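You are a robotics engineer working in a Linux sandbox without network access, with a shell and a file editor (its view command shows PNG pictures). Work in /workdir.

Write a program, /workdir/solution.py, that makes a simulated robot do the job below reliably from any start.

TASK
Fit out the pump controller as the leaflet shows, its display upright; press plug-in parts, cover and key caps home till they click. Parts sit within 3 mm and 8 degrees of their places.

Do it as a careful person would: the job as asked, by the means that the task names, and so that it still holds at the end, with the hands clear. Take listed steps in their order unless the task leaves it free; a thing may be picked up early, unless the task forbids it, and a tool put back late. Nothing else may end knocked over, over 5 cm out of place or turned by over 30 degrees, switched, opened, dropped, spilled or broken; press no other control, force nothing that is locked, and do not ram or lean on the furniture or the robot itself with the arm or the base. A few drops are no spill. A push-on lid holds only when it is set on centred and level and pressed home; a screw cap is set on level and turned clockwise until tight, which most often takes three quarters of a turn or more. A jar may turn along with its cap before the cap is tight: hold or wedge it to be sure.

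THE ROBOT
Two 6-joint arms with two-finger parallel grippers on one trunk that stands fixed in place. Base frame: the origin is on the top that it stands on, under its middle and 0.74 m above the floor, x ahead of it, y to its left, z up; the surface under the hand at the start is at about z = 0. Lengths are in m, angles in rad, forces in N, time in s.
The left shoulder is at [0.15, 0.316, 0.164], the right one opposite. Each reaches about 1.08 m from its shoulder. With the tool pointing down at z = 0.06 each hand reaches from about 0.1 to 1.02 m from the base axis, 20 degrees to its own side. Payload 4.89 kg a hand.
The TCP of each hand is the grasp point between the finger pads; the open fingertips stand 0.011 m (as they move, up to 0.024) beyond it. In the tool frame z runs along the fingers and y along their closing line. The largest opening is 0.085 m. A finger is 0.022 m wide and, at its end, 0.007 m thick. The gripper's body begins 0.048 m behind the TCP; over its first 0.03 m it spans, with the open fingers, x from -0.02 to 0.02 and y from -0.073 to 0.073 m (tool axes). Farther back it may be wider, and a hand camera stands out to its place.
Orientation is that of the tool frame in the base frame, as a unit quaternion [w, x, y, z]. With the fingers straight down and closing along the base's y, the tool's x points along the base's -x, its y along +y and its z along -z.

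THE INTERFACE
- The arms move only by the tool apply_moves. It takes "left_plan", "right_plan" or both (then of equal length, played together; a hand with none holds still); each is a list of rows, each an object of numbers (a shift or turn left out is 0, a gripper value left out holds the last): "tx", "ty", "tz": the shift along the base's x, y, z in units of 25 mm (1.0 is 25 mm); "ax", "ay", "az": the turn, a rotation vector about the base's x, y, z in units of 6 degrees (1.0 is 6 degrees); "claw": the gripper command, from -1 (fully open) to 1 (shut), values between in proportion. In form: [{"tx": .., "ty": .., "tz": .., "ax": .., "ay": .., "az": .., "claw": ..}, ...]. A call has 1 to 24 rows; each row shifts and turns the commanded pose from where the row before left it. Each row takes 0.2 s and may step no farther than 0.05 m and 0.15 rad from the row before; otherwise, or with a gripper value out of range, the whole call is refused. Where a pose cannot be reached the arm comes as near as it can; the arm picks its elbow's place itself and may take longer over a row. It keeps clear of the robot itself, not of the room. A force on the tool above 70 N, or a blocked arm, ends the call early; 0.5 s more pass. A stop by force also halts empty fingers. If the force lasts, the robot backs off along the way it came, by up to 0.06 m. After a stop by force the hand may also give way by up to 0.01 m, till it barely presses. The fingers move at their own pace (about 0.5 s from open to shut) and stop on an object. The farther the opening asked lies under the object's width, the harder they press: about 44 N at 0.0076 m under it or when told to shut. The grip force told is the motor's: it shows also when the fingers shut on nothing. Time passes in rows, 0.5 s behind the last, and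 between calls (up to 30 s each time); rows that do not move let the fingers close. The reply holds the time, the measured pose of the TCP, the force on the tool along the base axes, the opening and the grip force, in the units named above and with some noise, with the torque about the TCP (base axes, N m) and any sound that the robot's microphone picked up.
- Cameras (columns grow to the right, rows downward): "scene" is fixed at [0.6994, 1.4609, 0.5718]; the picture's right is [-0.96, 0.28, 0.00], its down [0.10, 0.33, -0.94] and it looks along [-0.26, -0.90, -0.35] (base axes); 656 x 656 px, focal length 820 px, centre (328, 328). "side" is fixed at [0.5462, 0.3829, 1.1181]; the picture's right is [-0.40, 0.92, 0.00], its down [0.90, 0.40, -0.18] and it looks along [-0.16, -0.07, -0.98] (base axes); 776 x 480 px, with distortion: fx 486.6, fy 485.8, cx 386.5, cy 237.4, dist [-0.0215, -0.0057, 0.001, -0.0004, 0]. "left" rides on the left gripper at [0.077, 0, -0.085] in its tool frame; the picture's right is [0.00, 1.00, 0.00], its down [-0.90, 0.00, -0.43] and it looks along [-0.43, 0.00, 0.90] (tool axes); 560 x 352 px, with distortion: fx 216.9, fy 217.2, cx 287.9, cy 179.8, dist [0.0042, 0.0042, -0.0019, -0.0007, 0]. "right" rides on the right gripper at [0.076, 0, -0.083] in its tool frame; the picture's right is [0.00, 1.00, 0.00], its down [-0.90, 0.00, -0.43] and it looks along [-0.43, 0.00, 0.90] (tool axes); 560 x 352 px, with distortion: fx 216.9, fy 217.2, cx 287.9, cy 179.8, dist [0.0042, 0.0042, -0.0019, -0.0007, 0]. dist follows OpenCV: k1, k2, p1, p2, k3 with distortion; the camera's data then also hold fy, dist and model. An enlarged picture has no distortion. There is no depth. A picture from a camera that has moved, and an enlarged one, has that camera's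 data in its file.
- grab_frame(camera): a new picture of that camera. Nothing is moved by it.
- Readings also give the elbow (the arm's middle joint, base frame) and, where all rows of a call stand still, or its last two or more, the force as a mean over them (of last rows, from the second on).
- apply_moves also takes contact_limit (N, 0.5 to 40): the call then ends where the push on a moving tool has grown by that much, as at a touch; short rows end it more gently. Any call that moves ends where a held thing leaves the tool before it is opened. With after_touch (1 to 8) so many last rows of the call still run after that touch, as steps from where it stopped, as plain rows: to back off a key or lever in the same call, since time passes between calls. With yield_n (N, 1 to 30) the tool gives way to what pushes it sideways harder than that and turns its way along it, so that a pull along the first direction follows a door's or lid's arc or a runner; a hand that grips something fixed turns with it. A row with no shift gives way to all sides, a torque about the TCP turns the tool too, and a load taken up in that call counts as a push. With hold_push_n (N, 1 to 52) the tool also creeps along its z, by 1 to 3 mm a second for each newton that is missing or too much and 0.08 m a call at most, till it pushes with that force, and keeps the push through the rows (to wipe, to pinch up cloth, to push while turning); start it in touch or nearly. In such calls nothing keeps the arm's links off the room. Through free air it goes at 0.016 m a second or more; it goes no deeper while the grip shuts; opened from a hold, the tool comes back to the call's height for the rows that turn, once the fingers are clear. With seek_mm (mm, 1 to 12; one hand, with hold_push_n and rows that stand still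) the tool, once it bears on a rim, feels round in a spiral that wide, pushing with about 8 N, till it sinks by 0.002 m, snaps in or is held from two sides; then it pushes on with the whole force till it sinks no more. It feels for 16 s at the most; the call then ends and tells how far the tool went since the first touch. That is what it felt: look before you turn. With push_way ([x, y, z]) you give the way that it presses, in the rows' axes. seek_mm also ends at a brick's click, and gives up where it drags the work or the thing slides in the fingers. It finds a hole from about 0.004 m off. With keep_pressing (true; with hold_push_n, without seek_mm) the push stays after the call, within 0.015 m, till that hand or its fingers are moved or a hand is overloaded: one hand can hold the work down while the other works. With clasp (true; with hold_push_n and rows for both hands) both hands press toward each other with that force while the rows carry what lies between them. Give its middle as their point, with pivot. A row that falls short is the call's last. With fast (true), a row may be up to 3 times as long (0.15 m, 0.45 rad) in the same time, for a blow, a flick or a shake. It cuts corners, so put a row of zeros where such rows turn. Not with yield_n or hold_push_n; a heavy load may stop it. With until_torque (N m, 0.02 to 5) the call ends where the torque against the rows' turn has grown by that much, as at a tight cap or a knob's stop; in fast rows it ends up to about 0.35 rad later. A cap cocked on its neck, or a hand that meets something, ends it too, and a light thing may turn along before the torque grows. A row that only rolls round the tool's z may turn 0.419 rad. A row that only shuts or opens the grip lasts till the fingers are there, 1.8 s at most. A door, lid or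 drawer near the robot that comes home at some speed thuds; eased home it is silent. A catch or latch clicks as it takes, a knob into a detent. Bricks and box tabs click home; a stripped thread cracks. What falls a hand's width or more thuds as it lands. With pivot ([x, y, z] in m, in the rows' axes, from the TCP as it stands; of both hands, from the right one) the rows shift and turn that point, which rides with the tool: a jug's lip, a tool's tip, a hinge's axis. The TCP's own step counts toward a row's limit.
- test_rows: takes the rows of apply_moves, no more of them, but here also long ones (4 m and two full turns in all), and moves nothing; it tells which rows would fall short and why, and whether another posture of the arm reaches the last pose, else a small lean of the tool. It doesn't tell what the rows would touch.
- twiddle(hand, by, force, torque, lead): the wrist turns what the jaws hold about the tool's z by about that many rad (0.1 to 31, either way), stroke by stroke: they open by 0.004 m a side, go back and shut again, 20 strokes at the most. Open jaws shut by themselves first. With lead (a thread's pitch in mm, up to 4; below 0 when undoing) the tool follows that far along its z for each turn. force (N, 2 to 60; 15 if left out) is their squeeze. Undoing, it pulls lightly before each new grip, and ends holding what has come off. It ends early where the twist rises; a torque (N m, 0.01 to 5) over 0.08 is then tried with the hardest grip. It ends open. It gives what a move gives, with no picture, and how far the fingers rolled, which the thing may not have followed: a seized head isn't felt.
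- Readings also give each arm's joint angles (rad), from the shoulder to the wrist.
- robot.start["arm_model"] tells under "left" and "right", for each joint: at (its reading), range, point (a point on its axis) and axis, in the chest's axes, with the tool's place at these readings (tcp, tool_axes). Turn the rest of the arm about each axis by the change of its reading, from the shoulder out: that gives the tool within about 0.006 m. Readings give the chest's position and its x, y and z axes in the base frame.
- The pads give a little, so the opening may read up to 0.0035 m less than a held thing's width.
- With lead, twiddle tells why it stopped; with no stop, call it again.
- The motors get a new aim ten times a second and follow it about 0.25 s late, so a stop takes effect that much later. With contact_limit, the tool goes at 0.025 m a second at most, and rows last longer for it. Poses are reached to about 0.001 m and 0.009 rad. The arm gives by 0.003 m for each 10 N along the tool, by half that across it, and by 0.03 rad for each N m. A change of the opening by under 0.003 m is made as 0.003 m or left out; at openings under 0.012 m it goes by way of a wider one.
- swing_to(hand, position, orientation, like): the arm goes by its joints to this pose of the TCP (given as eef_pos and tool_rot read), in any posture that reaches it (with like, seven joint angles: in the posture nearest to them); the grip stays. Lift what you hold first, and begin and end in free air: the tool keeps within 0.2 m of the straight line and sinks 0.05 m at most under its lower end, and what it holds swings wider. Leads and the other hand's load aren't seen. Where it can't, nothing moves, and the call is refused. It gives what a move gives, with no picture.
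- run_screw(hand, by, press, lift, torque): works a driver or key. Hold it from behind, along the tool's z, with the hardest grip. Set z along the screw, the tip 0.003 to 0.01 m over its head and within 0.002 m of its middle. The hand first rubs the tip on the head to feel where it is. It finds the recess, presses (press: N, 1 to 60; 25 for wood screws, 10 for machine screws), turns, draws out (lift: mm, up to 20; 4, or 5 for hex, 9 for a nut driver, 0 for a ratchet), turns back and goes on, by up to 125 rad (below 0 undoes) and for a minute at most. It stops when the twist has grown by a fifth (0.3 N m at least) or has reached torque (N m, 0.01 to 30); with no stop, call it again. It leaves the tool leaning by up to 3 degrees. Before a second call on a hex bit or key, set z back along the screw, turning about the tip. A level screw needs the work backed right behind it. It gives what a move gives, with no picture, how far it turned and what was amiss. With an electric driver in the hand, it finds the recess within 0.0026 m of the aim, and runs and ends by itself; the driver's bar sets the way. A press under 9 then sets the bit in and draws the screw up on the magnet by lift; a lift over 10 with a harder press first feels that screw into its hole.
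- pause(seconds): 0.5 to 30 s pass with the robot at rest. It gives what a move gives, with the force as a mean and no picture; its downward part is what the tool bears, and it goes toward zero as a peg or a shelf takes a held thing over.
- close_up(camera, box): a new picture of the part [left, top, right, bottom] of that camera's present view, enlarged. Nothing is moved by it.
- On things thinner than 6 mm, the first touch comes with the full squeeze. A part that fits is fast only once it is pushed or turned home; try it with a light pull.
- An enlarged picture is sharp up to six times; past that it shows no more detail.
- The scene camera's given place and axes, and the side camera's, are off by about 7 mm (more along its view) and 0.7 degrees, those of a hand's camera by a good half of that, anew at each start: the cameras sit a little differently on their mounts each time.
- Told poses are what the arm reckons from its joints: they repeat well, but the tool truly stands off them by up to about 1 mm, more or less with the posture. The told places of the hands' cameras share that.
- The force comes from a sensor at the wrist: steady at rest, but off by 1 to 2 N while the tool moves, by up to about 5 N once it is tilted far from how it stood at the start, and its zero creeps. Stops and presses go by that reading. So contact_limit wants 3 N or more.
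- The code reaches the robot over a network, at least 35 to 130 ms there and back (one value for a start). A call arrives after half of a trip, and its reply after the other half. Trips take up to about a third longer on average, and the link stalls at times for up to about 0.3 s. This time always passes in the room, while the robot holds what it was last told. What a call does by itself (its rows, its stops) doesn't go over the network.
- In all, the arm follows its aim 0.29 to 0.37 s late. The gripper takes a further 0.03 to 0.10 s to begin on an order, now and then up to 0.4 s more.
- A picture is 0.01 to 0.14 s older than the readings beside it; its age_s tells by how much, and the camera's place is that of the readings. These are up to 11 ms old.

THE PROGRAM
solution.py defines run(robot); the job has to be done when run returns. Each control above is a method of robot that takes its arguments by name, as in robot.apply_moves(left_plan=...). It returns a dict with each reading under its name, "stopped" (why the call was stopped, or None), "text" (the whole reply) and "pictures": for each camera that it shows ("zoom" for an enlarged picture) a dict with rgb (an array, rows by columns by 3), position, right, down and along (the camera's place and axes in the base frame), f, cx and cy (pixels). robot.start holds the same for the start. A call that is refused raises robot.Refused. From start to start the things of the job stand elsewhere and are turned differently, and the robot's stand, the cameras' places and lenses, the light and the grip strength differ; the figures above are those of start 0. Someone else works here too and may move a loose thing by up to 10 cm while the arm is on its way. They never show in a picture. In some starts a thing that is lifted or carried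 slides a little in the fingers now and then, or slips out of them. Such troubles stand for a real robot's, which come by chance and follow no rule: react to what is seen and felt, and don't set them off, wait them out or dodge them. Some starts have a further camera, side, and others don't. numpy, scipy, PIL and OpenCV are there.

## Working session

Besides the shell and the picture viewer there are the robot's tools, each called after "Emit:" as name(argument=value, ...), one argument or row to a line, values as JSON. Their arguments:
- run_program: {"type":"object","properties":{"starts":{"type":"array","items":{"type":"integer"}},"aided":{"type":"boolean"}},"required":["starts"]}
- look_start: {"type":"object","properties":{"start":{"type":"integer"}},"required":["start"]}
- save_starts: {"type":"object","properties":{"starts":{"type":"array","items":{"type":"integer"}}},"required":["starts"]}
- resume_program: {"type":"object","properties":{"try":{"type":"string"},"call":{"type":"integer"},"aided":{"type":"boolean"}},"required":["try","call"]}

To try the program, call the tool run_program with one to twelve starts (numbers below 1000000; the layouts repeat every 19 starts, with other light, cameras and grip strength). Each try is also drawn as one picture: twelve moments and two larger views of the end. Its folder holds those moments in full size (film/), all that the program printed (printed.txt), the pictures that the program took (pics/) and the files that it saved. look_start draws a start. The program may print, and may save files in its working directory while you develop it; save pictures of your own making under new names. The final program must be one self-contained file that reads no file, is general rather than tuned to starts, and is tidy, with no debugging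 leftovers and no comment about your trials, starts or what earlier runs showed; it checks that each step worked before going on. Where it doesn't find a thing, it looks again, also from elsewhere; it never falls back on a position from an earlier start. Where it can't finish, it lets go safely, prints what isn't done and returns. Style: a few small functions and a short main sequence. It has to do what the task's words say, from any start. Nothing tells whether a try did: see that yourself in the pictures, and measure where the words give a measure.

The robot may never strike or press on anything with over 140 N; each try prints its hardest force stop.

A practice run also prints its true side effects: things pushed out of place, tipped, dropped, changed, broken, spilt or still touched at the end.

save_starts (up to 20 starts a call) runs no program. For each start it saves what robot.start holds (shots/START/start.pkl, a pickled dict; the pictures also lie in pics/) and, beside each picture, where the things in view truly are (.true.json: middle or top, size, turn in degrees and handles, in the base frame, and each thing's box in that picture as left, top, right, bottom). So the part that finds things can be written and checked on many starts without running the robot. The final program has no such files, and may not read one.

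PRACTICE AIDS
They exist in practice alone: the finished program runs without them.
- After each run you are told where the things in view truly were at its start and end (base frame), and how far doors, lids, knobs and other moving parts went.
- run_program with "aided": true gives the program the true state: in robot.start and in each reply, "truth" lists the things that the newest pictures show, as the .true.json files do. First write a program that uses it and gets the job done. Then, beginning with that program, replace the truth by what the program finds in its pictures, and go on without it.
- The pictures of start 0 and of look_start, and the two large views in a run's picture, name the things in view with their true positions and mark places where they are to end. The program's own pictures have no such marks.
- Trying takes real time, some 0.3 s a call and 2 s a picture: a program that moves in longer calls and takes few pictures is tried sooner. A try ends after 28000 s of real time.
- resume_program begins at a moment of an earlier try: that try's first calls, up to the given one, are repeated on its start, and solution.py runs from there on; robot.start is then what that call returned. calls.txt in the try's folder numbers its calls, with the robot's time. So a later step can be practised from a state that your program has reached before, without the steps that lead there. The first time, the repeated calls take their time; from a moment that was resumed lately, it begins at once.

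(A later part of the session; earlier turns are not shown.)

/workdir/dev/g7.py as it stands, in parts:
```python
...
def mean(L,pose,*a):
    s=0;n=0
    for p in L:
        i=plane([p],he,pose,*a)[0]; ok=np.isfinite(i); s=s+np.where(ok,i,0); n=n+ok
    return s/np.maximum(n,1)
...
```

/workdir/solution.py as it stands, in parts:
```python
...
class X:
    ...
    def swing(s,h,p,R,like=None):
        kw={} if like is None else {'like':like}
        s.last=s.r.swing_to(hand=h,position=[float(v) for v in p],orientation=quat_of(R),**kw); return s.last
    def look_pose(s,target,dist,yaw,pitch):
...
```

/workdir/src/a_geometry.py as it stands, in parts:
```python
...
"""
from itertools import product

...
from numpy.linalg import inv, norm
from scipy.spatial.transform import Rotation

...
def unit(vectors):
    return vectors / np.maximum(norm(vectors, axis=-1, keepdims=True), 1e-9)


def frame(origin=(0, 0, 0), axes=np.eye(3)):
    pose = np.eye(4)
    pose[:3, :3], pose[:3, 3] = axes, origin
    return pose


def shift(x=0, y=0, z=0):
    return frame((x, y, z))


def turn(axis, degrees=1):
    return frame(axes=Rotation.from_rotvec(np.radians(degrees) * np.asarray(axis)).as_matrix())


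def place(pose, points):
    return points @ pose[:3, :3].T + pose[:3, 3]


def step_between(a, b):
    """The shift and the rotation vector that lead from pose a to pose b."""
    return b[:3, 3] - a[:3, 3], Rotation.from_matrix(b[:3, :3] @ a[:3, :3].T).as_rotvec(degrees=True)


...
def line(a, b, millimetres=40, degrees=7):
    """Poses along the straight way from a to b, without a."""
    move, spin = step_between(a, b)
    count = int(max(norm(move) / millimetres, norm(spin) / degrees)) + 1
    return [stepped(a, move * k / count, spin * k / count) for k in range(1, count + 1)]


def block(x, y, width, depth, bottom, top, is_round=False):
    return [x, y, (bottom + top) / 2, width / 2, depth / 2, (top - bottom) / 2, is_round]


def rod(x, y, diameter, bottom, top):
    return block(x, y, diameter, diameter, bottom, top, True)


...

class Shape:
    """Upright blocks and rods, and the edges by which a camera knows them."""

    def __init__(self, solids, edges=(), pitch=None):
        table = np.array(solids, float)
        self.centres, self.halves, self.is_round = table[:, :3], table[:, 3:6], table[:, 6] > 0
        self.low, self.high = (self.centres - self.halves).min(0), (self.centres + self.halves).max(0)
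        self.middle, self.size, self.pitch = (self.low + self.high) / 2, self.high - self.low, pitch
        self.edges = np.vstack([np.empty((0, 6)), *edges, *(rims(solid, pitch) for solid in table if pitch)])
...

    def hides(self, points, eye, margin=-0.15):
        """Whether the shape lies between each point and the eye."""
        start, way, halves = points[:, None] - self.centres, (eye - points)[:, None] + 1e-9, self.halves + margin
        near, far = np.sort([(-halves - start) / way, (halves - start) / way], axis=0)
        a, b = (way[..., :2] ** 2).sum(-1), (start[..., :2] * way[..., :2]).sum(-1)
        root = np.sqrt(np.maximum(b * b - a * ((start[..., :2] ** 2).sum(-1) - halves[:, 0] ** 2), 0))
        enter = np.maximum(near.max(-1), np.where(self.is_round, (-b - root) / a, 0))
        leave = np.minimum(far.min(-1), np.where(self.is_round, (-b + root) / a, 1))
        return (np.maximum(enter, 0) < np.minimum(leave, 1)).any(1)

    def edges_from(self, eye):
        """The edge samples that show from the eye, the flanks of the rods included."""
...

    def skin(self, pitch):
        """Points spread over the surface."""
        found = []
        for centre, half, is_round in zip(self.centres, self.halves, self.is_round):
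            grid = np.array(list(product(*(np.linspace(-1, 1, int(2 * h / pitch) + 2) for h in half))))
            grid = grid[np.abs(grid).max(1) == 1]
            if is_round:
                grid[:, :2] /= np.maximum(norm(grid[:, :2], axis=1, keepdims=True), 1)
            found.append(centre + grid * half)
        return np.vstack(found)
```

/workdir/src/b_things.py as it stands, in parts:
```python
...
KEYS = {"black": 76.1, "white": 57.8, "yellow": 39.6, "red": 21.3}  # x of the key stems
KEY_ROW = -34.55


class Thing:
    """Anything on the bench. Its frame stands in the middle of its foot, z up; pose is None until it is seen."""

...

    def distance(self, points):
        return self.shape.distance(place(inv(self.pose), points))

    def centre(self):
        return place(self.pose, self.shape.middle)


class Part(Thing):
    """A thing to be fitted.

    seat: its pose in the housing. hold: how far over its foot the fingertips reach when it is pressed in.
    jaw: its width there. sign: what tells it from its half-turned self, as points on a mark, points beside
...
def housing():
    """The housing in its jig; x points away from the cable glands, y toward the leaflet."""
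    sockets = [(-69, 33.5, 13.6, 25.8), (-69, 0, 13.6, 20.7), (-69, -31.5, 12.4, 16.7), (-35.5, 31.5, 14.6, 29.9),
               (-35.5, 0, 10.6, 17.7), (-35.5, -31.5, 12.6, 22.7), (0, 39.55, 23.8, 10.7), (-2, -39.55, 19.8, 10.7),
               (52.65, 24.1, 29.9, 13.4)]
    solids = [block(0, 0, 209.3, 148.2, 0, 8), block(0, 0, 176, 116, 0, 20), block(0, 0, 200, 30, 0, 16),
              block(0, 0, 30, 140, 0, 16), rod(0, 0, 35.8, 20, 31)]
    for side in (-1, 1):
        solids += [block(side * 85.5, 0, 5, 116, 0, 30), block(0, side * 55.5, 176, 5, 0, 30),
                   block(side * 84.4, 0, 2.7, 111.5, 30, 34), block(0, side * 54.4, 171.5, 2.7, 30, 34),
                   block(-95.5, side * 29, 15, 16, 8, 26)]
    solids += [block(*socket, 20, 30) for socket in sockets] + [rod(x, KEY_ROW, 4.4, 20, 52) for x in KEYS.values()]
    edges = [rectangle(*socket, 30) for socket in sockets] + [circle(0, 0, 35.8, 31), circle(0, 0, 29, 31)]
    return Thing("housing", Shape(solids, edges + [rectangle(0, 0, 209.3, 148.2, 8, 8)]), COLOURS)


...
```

View /workdir/v/a.jpg

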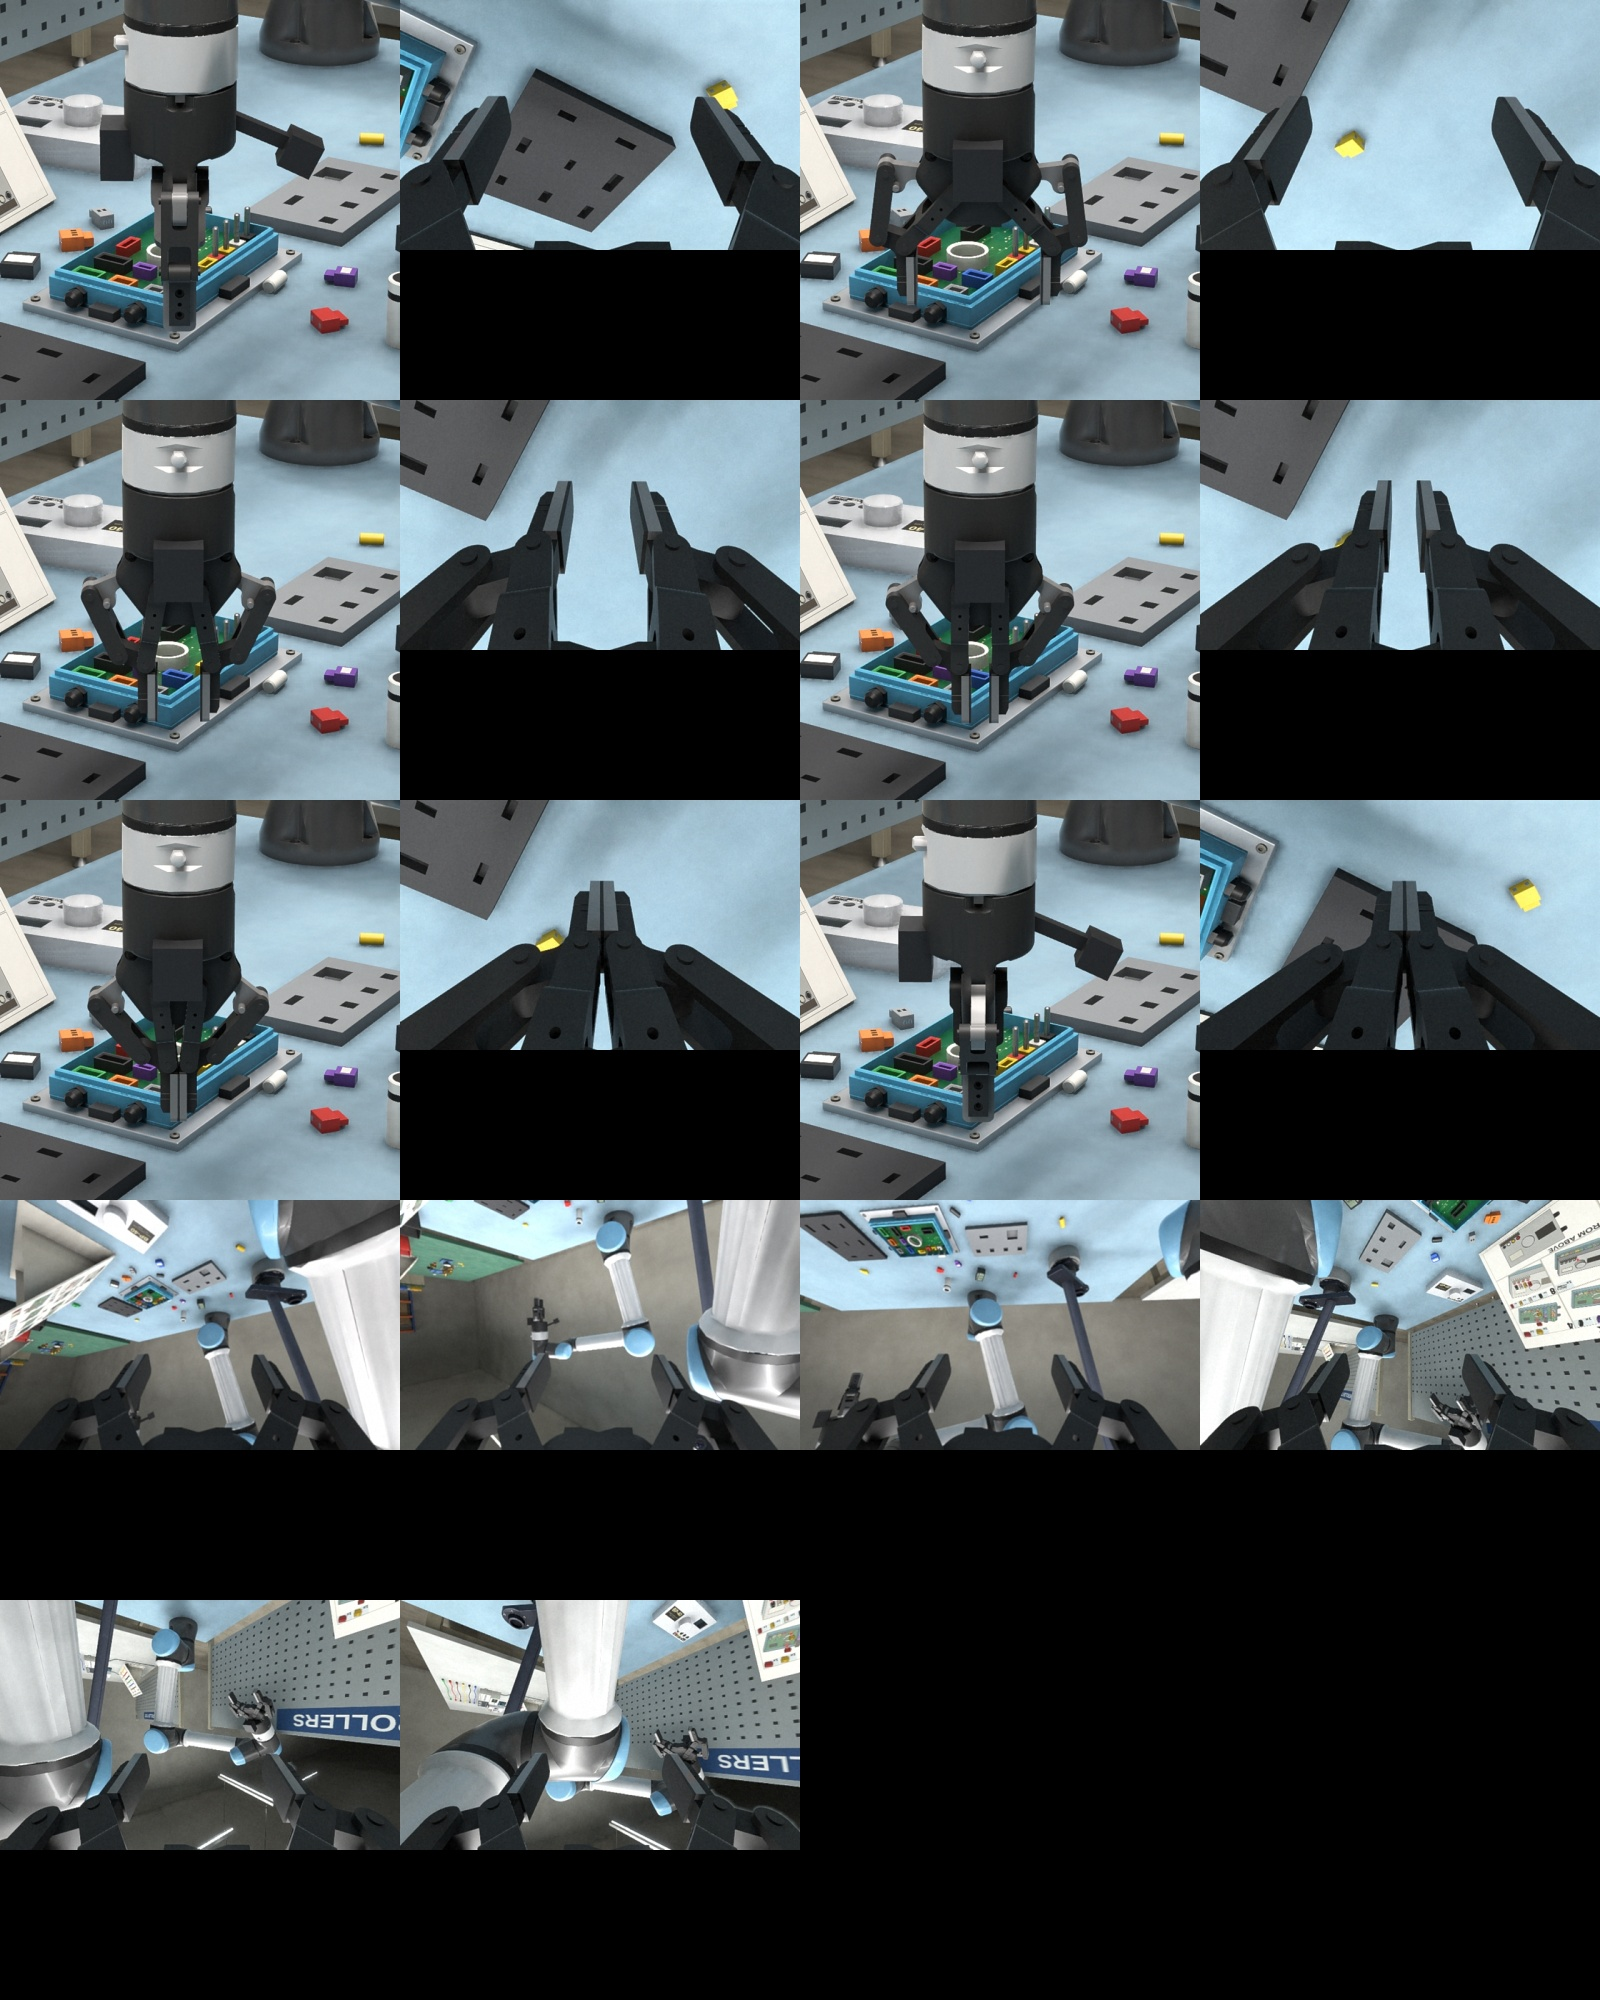

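```bash
cd /workdir && python3 - <<'EOF'
s=open('src/a_geometry.py').read()
old=s[s.index('    def distance(self, points):'):s.index('    def hides(')]
new='''    def distance(self, points):
        """How far the points lie outside the shape; negative inside."""
        found = beyond_box(np.abs(points - self.middle), self.size / 2)
        near = found < 30
        offset = np.abs(points[near][:, None] - self.centres)
        offset[..., 0] = np.where(self.is_round, np.hypot(offset[..., 0], offset[..., 1]), offset[..., 0])
        offset[..., 1] *= ~self.is_round
        found[near] = beyond_box(offset, self.halves).min(-1)
        return found

'''
s=s.replace(old,new)
s=s.replace('''class Shape:''','''def beyond_box(offset, half):
    return norm(np.maximum(offset - half, 0), axis=-1) + np.minimum((offset - half).max(-1), 0)


class Shape:''')
old=s[s.index('    def skin('):]
new='''    def skin(self, count=4):
        """Points spread over the surface of each solid."""
        cube = np.array(list(product(np.linspace(-1, 1, count), repeat=3)))
        cube = cube[np.abs(cube).max(1) == 1]
        drum = cube / np.where(Z, 1, np.maximum(norm(cube[:, :2], axis=1, keepdims=True), 1))
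        return np.vstack([centre + half * (drum if is_round else cube)
                          for centre, half, is_round in zip(self.centres, self.halves, self.is_round)])
'''
s=s.replace(old,new)
s=s.replace('''def turn(axis, degrees=1):''','''def turn(axis, degrees=1):''')
open('src/a_geometry.py','w').write(s)
s=open('src/b_things.py').read()
s=s.replace('''KEY_ROW = -34.55
''','''KEY_ROW = -34.55
TINTS = {"mat": (-0.19, 0.09), "grey": (0, 0), "red": (0.6, 0), "orange": (0.5, -0.5), "yellow": (0.08, -0.7),
         "green": (-0.55, -0.35), "blue": (-0.42, 0.5), "purple": (0.2, 0.45)}  # log of red and blue over green
COLOURS = [*TINTS, "black"]
''').replace("8, 8)]), COLOURS)","8, 8)]), COLOURS[1:])")
open('src/b_things.py','w').write(s)
EOF
cat > src/c_vision.py <<'EOF'


# ---------------------------------------------------------------- seeing

RESTING = np.array([8, 8, 0.3, 0.3, 0.3, 8])  # how far a guessed pose may be off: shifts, then turns
LOOSE = np.array([8, 8, 4, 6, 6, 8])
FIXED = np.full(6, 1e-4)


class View:
    """One picture of a hand camera; blinds are the (shape, pose) pairs that may hide something in it."""

    def __init__(self, picture, camera, blinds):
        self.camera, self.blinds = camera, blinds
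        self.told = camera_pose(picture)
        self.focal, self.principal = picture["f"], np.array([picture["cx"], picture["cy"]]) - 0.5
        self.rgb = cv2.GaussianBlur(picture["rgb"].astype(np.float32), (0, 0), 0.8)
        self.grain = np.median(norm(self.rgb[2:] - self.rgb[:-2], axis=2)) / 2

    @property
    def pose(self):
        return self.told @ self.camera.mount

    @property
    def eye(self):
        return self.pose[:3, 3]

    def pixels(self, points):
        local = place(inv(self.pose), points)
        return local[..., :2] * self.focal / np.maximum(local[..., 2:], 1) + self.principal

    def pixel_size(self, point):
        return place(inv(self.pose), point)[2] / self.focal

    def sample(self, image, points):
        """The image's values where the points lie in the picture, 0 outside it."""
        pixels = np.clip(self.pixels(points), -9, 9999).astype(np.float32)
        return cv2.remap(image, pixels.reshape(len(points), -1, 2), None, cv2.INTER_LINEAR).reshape(
            points.shape[:-1] + image.shape[2:])

    def shows(self, points, but=None):
        pixels = self.pixels(points)
        seen = ((pixels > 6) & (pixels < np.array(self.rgb.shape[1::-1]) - 7)).all(1)
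        for shape, pose in self.blinds:
            if shape is not but:
                seen[seen] = ~shape.hides(place(inv(pose), points[seen]), place(inv(pose), self.eye), 0.3)
        return seen

    def edges(self, shape, pose):
        """Points and directions of the shape's edges that face the camera."""
        edges = shape.edges_from(place(inv(pose), self.eye))
        return place(pose, edges[:, :3]), edges[:, 3:] @ pose[:3, :3].T

    def edge_field(self, blur):
        """For each pixel the direction of the edge there, as a doubled angle, weak edges fading out."""
        smooth = cv2.GaussianBlur(self.rgb, (0, 0), max(blur / 3, 0.5))
        gradient = np.gradient(smooth, axis=0) - 1j * np.gradient(smooth, axis=1)
        doubled = (gradient ** 2).sum(2)
        doubled /= np.abs(doubled) + (self.grain + 12 / max(blur, 2)) ** 2
        return cv2.GaussianBlur(np.dstack([doubled.real, doubled.imag]).astype(np.float32), (0, 0), blur / 2)

    def colour_map(self, colours):
        """1 where the picture has one of the named colours, judged against the mat's."""
        logs = np.log(self.rgb + 20) - np.log(self.camera.mat + 20)
        tint = logs[..., [0, 2]] - logs[..., [1]] + TINTS["mat"]
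        nearest = np.argmin([norm(tint - known, axis=2) for known in TINTS.values()], axis=0)
        nearest[(nearest < 2) & (logs.mean(2) < -0.65)] = COLOURS.index("black")
        return np.isin(nearest, [COLOURS.index(colour) for colour in colours]).astype(np.float32)

    def mat_colour(self):
        """The commonest light blue of the picture."""
        rgb = self.rgb.reshape(-1, 3)
        rgb = rgb[(rgb[:, 1] > 70) & (rgb[:, 2] > 1.08 * rgb[:, 0]) & (rgb[:, 2] < 250)]
        tint = np.log((rgb[:, [0, 2]] + 20) / (rgb[:, [1]] + 20))
        usual = norm(tint - np.median(tint, axis=0), axis=1)
        return np.median(rgb[usual <= np.median(usual)], axis=0)


def camera_pose(picture):
    axes = Rotation.from_matrix(np.column_stack([picture["right"], picture["down"], picture["along"]]))
    return frame(1000 * np.asarray(picture["position"]), axes.as_matrix())


def match_edges(view, shape, pose, reach):
    """Edge points of the model, the way across each, and how far that way the picture has its edge (or NaN)."""
    points, along = view.edges(shape, pose)
    seen = view.shows(points, but=shape)
    points, along = points[seen], along[seen]
    across = unit(np.cross(points - view.eye, along))
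    if not len(points):
        return points, across, np.empty(0)
    step = 0.7 * view.pixel_size(points.mean(0))
    count = max(round(reach / step), 4) + 2
    offsets = np.arange(-count, count + 1) * step
    comb = points[:, None] + offsets[:, None] * across[:, None]
    profile = np.mean([view.sample(view.rgb, comb + k * step * along[:, None]) for k in (-3, 0, 3)], axis=0)
    slope = norm(profile[:, 2:] - profile[:, :-2], axis=2) / 1.4
    before, here, after, offsets = slope[:, :-2], slope[:, 1:-1], slope[:, 2:], offsets[2:-2]
    is_edge = (here >= before) & (here > after) & (here > 1.5 * view.grain + 0.8)
    merit = is_edge * np.sqrt(here) * np.exp(-(offsets / offsets[-1]) ** 2)
    exact = offsets + step * (before - after) / np.minimum(2 * (before - 2 * here + after), -1e-6)
    return points, across, np.where(is_edge.any(1), exact[np.arange(len(points)), merit.argmax(1)], np.nan)


def fit(views, shape, guess, slack, reach, mount_slack=FIXED):
    """The pose near the guess at which the edges match the views; with mount_slack the camera's mount follows."""
    pose, moved, camera = guess, np.zeros(12), views[-1].camera
    scale = np.tile([1, 1, 1, *np.radians([1, 1, 1])], 2)
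    prior = 1 / np.concatenate([slack, mount_slack]) ** 2
    for reach in np.geomspace(reach, max(reach / 6, 0.8), 4):
        pivot, rows, offsets, weights = place(pose, shape.middle), [], [], []
        for view in views:
            points, across, offset = match_edges(view, shape, pose, reach)
            axes, found = view.pose[:3, :3], np.isfinite(offset)
            rows.append(np.hstack([across, np.cross(points - pivot, across), -across @ axes,
                                   -np.cross(points - view.eye, across) @ axes])[found] * scale)
            offsets.append(offset[found])
            weights.append(np.full(found.sum(), 2 / (0.2 + view.pixel_size(pivot)) ** 2 / (1 + found.sum()) ** 0.4))
        rows, offsets, weights, step = np.vstack(rows), np.hstack(offsets), np.hstack(weights), np.zeros(12)
        for spread in np.geomspace(reach / 2, reach / 5, 4):
            weighted = rows.T * weights / (1 + ((offsets - rows @ step) / spread) ** 2)
            step = np.linalg.solve(weighted @ rows + np.diag(prior), weighted @ offsets - prior * moved)
        pose = frame(pivot + step[:3]) @ turn(step[3:6]) @ frame(-pivot) @ pose
        camera.mount = camera.mount @ frame(step[6:9]) @ turn(step[9:])
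        moved += step
    return pose


def agreement(view, shape, pose):
    """The share of the model's visible edges that the picture has, less where few are visible."""
    tolerance = 0.4 + 0.8 * view.pixel_size(place(pose, shape.middle))
    offset = match_edges(view, shape, pose, 2 * tolerance)[2]
    return (np.abs(offset) < tolerance).sum() / max(len(offset), 0.25 * len(shape.edges))


def search(view, shape, rest, spot, reach):
    """Rough poses round the spot, the best two among all headings."""
    step = max(reach / 11, 1)
    grid = np.array(list(product(np.arange(-11, 12) * step, repeat=2)))
    grid = grid[norm(grid, axis=1) <= reach] @ [X, Y]
    field = view.edge_field(1.2 * step / view.pixel_size(spot))
    results = []
    for heading in np.linspace(0, 360, 12 * int(np.clip(shape.size.max() / step / 4, 4, 10)), endpoint=False):
        pose = shift(*spot[:2]) @ turn(Z, heading) @ rest
        points, along = (part[::len(shape.edges) // 150 + 1] for part in view.edges(shape, pose))
        doubled = np.exp(2j * np.angle((view.pixels(points + along) - view.pixels(points)) @ [1, 1j]))
        scores = (view.sample(field, grid[:, None] + points) @ [1, 1j] / doubled).real.mean(1)
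        results.append((scores.max(), frame(grid[scores.argmax()]) @ pose))
    scores = np.array([score for score, _ in results])
    peaks = scores * (scores >= np.roll(scores, 1)) * (scores >= np.roll(scores, -1))
    return [results[k][1] for k in np.argsort(-peaks)[:2]]


def right_way_round(view, thing, pose):
    """The pose or its half-turned twin, whichever has its mark where the picture shows it; None if it doesn't tell."""
    mark, beside, normal, half = thing.sign
    contrasts = {}
    for k, twin in enumerate((pose, pose @ half)):
        on, off = place(twin, mark), place(twin, beside)
        if unit(view.eye - on[0]) @ twin[:3, :3] @ normal > 0.35 and view.shows(on, but=thing.shape).mean() > 0.7:
            on, off = (np.median(view.sample(view.rgb, points).sum(1)) + 15 for points in (on, off))
            contrasts[k] = abs(np.log(on / off))
    if contrasts:
        return pose if contrasts.get(0, MARKED) > contrasts.get(1, MARKED) else pose @ half


MARKED = 0.2


def colour_share(view, thing, pose):
    """How much of the thing's visible surface has its colours."""
    shape = thing.shape
    skin = shape.skin(6)
    skin = skin[~shape.hides(skin, place(inv(pose), view.eye))]
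    points = place(pose, shape.middle + 0.85 * (skin - shape.middle))
    return view.sample(view.colour_map(thing.colours), points).mean()


def likely_spots(view, thing):
    """Where the picture has a patch of the thing's colours and size, the likeliest first."""
    span = np.arange(-480, 481, 3.0)
    grid = np.dstack(np.meshgrid(view.eye[0] + span, view.eye[1] + span, 10.0)).reshape(len(span), -1, 3)
    inner, outer = np.sort(thing.shape.size)[1] / 9, np.sort(thing.shape.size)[1] / 3 + 2
    own, mat = (view.sample(view.colour_map(colours), grid) for colours in (thing.colours, ["mat"]))
    patch = cv2.GaussianBlur(own, (0, 0), inner) - cv2.GaussianBlur(own, (0, 0), outer)
    patch *= 0.3 + cv2.GaussianBlur(mat, (0, 0), outer)
    is_peak = (patch > 0.04) & (patch == cv2.dilate(patch, np.ones((int(3 * inner) + 5,) * 2)))
    spots = grid[is_peak][np.argsort(-patch[is_peak])]
    height = place(thing.rests[0], thing.shape.middle)[2]
    return spots + (view.eye - spots) * (height - 10) / (view.eye[2] - 10)
EOF
cat > src/d_arm.py <<'EOF'


# ---------------------------------------------------------------- the arms

class Mishap(Exception):
    """A step did not go as planned; another try may."""


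def fingertip(opening):
    """How far the fingertips stand beyond the TCP."""
    return np.sqrt(57.5 ** 2 - (opening / 2 - 5.7) ** 2) - 33


def gripper(opening):
    tip = fingertip(opening)
    solids = [block(0, 0, 39, 124 + opening / 4, -80, tip - 52), rod(0, 0, 80, -200, -72), block(-45, 0, 22, 34, -112, -72)]
    for side, (width, thickness, back, front) in product((-1, 1), [(22, 7, 38, 0), (16, 12, 38, 7), (30, 26, 55, 36)]):
        solids.append(block(0, side * (opening + thickness) / 2, width, thickness, tip - back, tip - front))
    return Shape(solids)


class Camera:
    """A hand camera: its told place on the tool, the correction to that, and the mat's colour in its pictures."""

    def __init__(self, picture, tool):
        self.on_tool, self.mount, self.mat = inv(tool) @ camera_pose(picture), np.eye(4), None
        self.focal, self.principal = picture["f"], np.array([picture["cx"], picture["cy"]])
        self.size = np.array(picture["rgb"].shape[1::-1])

    def box(self, tool, point, span):
        """The part of the view that has the point in its middle and is about span high there."""
        local = place(inv(tool @ self.on_tool @ self.mount), point)
        depth = max(local[2], 1)
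        half = np.round(self.size / 2 * np.clip(span * self.focal / depth / self.size[1], 1 / 6, 1))
        middle = np.clip(np.round(local[:2] * self.focal / depth + self.principal), half, self.size - half)
        return [int(value) for value in (*(middle - half), *(middle + half))]


class Arm:
    """One arm: its readings, where its links lie for a pose of the tool, and its moves."""

    UPPER, FORE, SHOULDER, OFFSET, KNUCKLE, WRIST = 425, 392, 138, 134, 100, 242
    RADII = np.array([75, 64] + [62] * 5 + [58] + [46] * 6 + [46] * 4 + [22])
    NEAR_BASE = 7  # so many of these balls make up the base and the upper arm

    def __init__(self, robot, side):
        self.robot, self.side, self.reply = robot, side, robot.start
        self.sense = 1 if side == "left" else -1
        self.base = 1000 * np.add(robot.start["arm_model"][side]["point"][0], robot.start["chest position"])
        self.camera = Camera(robot.start["pictures"][side], self.pose)

    @property
    def pose(self):
        w, x, y, z = self.reply[f"{self.side}_tool_rot"]
        return frame(1000 * np.array(self.reply[f"{self.side}_eef_pos"]), Rotation.from_quat([x, y, z, w]).as_matrix())

    @property
    def opening(self):
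        return 1000 * self.reply[f"{self.side}_width"]

    def plane(self, positions, pointing):
        """For tool positions and directions: the wrist's middle, the normal of the arm's plane, the wrist's axis."""
        wrist = positions - self.WRIST * pointing
        out = wrist - self.base
        heading = np.arctan2(out[:, 1], out[:, 0]) + self.sense * np.arcsin(
            self.OFFSET / np.maximum(norm(out[:, :2], axis=1), self.OFFSET))
        normal = Y * np.cos(heading)[:, None] - X * np.sin(heading)[:, None]
        return wrist, normal, unit(np.cross(pointing, normal))

    def rolls(self, tools):
        """The last joint's angle."""
        axis = self.plane(tools[:, :3, 3], tools[:, :3, 2])[2]
        return np.degrees(np.arctan2((axis * tools[:, :3, 1]).sum(1), -(axis * tools[:, :3, 0]).sum(1)))

    def links(self, tools):
        """Centres of the balls that stand for the links, and whether the joints allow each pose."""
        wrist, normal, axis = self.plane(tools[:, :3, 3], tools[:, :3, 2])
        aside, knuckle = -self.sense * normal, wrist - self.KNUCKLE * axis
        end = knuckle - self.OFFSET * aside - self.base
        span = norm(end, axis=1, keepdims=True)
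        along = (self.UPPER ** 2 - self.FORE ** 2 + span ** 2) / (2 * span)
        rise = np.sqrt(np.maximum(self.UPPER ** 2 - along ** 2, 0))
        elbow, base = self.base + (along * end + rise * np.cross(end, normal)) / span, self.base + 0 * end
        balls = [base * (1, 1, 0.3), base, *(np.linspace(base, elbow, 5) + self.SHOULDER * aside),
                 *np.linspace(elbow, base + end, 7), *np.linspace(base + end, knuckle, 3)[1:], wrist,
                 wrist + 60 * tools[:, :3, 2], (tools @ [80, 0, -97, 1])[:, :3]]
        allowed = (span[:, 0] > 150) & (span[:, 0] < self.UPPER + self.FORE - 15) & (np.abs(self.rolls(tools)) < 168)
        return np.stack(balls, 1), allowed & (norm((wrist - self.base)[:, :2], axis=1) > self.OFFSET + 30)

    def distance(self, points, tool=None):
        """How far the points are from this arm and its hand."""
        tool = self.pose if tool is None else tool
        balls = np.vstack([self.links(tool[None])[0][0], place(tool, np.outer([-110, -50, 0], Z))])
        return (cdist(points.reshape(-1, 3), balls) - [*self.RADII, 55, 75, 50]).min(1).reshape(points.shape[:-1])

    def room(self, tools, opening, obstacles, spare=0, load=np.empty((0, 3))):
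        """For each pose, the least gap from the arm, its hand and its load to the obstacles, margins taken off."""
        tools, skin = np.array(tools), gripper(opening).skin()
        margins = np.maximum(np.clip(0.12 * (fingertip(opening) - skin[:, 2]), 1, 10), spare)
        margins = np.concatenate([margins, np.full(len(load), spare), self.RADII[self.NEAR_BASE:] + 10])
        hand = np.vstack([skin, load]) @ tools[:, :3, :3].transpose(0, 2, 1) + tools[:, None, :3, 3]
        balls, allowed = self.links(tools)
        points = np.concatenate([hand, balls[:, self.NEAR_BASE:]], axis=1)
        gaps = np.min([points[..., 2]] + [obstacle.distance(points) for obstacle in obstacles], axis=0) - margins
        front = np.concatenate([hand[:, ::5], balls[:, -1:]], axis=1)
        own = norm(front[:, :, None] - balls[:, None, :-5], axis=3) - self.RADII[:-5] - 25
        return np.where(allowed, np.minimum(gaps.min(1), own.min((1, 2))), -np.inf)

    def swing(self, a, b):
        """Poses from a to b that go round the arm's base and roll the wrist within its range."""
        ends = np.array([a, b])
        out = ends[:, :3, 3] - self.base
        ends = np.column_stack([np.arctan2(out[:, 1], out[:, 0]), norm(out[:, :2], axis=1), ends[:, 2, 3],
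                                np.radians(self.rolls(ends)), ends[:, :3, 2]])

        def poses(count):
            bearing, radius, height, roll, *pointing = np.linspace(*ends, count + 1).T[..., None]
            positions = self.base * (1, 1, 0) + radius * (X * np.cos(bearing) + Y * np.sin(bearing)) + height * Z
            pointing = unit(np.hstack(pointing))
            back = -self.plane(positions, pointing)[2]
            sideways = back * np.cos(roll) + np.cross(pointing, back) * np.sin(roll)
            return [frame(p, np.column_stack([x, np.cross(z, x), z])) for p, x, z in zip(positions, sideways, pointing)]

        steps = [step_between(*pair) for pair in pairwise(poses(4))]
        return poses(int(4 * max(max(norm(move) / 44, norm(spin) / 7.5) for move, spin in steps)) + 1)[1:]

    def route(self, start, end, opening, obstacles, load=np.empty((0, 3)), by=()):
        """The lowest clear way from start to end: up, across (by one of the given poses if need be), down."""
        lowest = max(start[2, 3], end[2, 3])
        heights = [lowest] + [height for height in (110, 170, 260, 380) if height > lowest + 20]
        for via, height in product([[], *([pose] for pose in by)], heights):
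            corners = [shift(z=height - pose[2, 3]) @ pose for pose in (start, *via, end)]
            across = [pose for pair in pairwise(corners) for pose in self.swing(*pair)]
            up, down = line(start, corners[0]), line(corners[-1], end)
            if (self.room(across, opening, obstacles, 12, load).min() > 0
                    and self.room(up + down, opening, obstacles, 0, load).min() > 0):
                return up + across + down

    def rows(self, poses):
        steps = [step_between(*pair) for pair in pairwise([self.pose, *poses])]
        return [dict(zip(("tx", "ty", "tz", "ax", "ay", "az"), map(float, (*move / 25, *spin / 6)))) for move, spin in steps]

    def accepts(self, poses):
        """Whether the robot itself finds that it can go through these poses."""
        picked = [poses[k] for k in np.unique(np.linspace(0, len(poses) - 1, 24).round().astype(int))]
        return not self.robot.test_rows(**{f"{self.side}_plan": self.rows(picked)}).get(f"{self.side} hand would fall short")

    def send(self, rows, **options):
        """Play the rows; tells why they were stopped, if they were."""
        for first in range(0, len(rows), 24):
            self.reply = self.robot.apply_moves(**{f"{self.side}_plan": rows[first:first + 24]}, **options)
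            if self.reply["stopped"]:
                return self.reply["stopped"]

    def follow(self, poses):
        poses = [pose for pair in pairwise([self.pose, *poses]) for pose in line(*pair, 49, 8.5)]
        stop = self.send(self.rows(poses) + [{}])
        move, spin = step_between(self.pose, poses[-1])
        if stop or norm(move) > 5 or norm(spin) > 2:
            raise Mishap(stop or "the arm fell short")

    def feel(self, goal, force, pace=4):
        """Go straight toward the goal until something is touched; tells whether it was."""
        return bool(self.send(self.rows(line(self.pose, goal, pace)), contact_limit=force))

    def grip(self, opening):
        self.send([{"claw": float(np.clip(1 - opening / 42.5, -1, 1))}])
EOF
sed -i 's/from itertools import product/from itertools import pairwise, product/; s/^from scipy.spatial.transform import Rotation/from scipy.spatial.distance import cdist\nfrom scipy.spatial.transform import Rotation/' src/a_geometry.py
cat > build.py <<'EOF'
import sys,glob,os
os.chdir(os.path.dirname(os.path.abspath(__file__)))
core=''.join(open(f).read() for f in sorted(glob.glob('src/[a-y]_*.py')))
open('dev/core.py','w').write(core)
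open('solution.py','w').write(core+''.join('\n\n'+open(f'src/z_{a}.py').read() for a in sys.argv[1:]))
print(len(core.splitlines()),'lines')
EOF
python3 build.py && cat > dev/t2.py <<'EOF'
from core import *
import pickle,time
class R: pass
for s in (0,2,6):
    r=R(); r.start=pickle.load(open(f'../shots/{s}/start.pkl','rb'))
    for side in('left','right'):
        a=Arm(r,side); b,ok=a.links(a.pose[None]); print(side,ok,b[0,7].round(),r.start[side+'_elbow'],np.radians(a.rolls(a.pose[None])),r.start[side+'_joint angles'][-1], b[0,13].round(), np.array(r.start['arm_model'][side]['point'][4])*1000+[0,0,164],b.shape,len(a.RADII))
t=time.time(); print(a.room([a.pose]*50,30,[])[:2],time.time()-t)
w=a.swing(a.pose,shift(50,-100,0)@a.pose@turn(Z,100)@turn(Y,30)); print(len(w),np.abs(w[-1]-shift(50,-100,0)@a.pose@turn(Z,100)@turn(Y,30)).max())
EOF
cd dev && python3 t2.py
```

```text
659 lines
left [ True] [  1. 369. 582.] [0.0061, 0.364, 0.5821] [0.71519852] -0.714 [297. 626. 597.] [302.1 620.6 597.3] (1, 19, 3) 19
right [ True] [  99. -387.  586.] [0.0942, -0.382, 0.5859] [0.70381063] 0.703 [ 398. -133.  580.] [ 393.1 -128.2  579.8] (1, 19, 3) 19
left [ True] [232. 297. 533.] [0.2271, 0.2918, 0.5329] [-0.62110935] 0.62 [549.  70. 498.] [544.9  64.3 498. ] (1, 19, 3) 19
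right [ True] [ -93. -350.  554.] [-0.0901, -0.3439, 0.554] [-0.4311654] -0.431 [ 263. -513.  572.] [ 266.3 -506.8  572.1] (1, 19, 3) 19
left [ True] [ 46. 375. 586.] [0.0519, 0.3729, 0.5861] [1.26269659] -1.262 [161. 738. 491.] [167.7 735.5 490.9] (1, 19, 3) 19
right [ True] [ 169. -332.  565.] [0.164, -0.327, 0.5649] [0.67854336] 0.679 [474. -86. 567.] [469.6 -80.6 567. ] (1, 19, 3) 19
[84.56997538 84.56997538] 0.0038423538208007812
14 1.4210854715202004e-14
```

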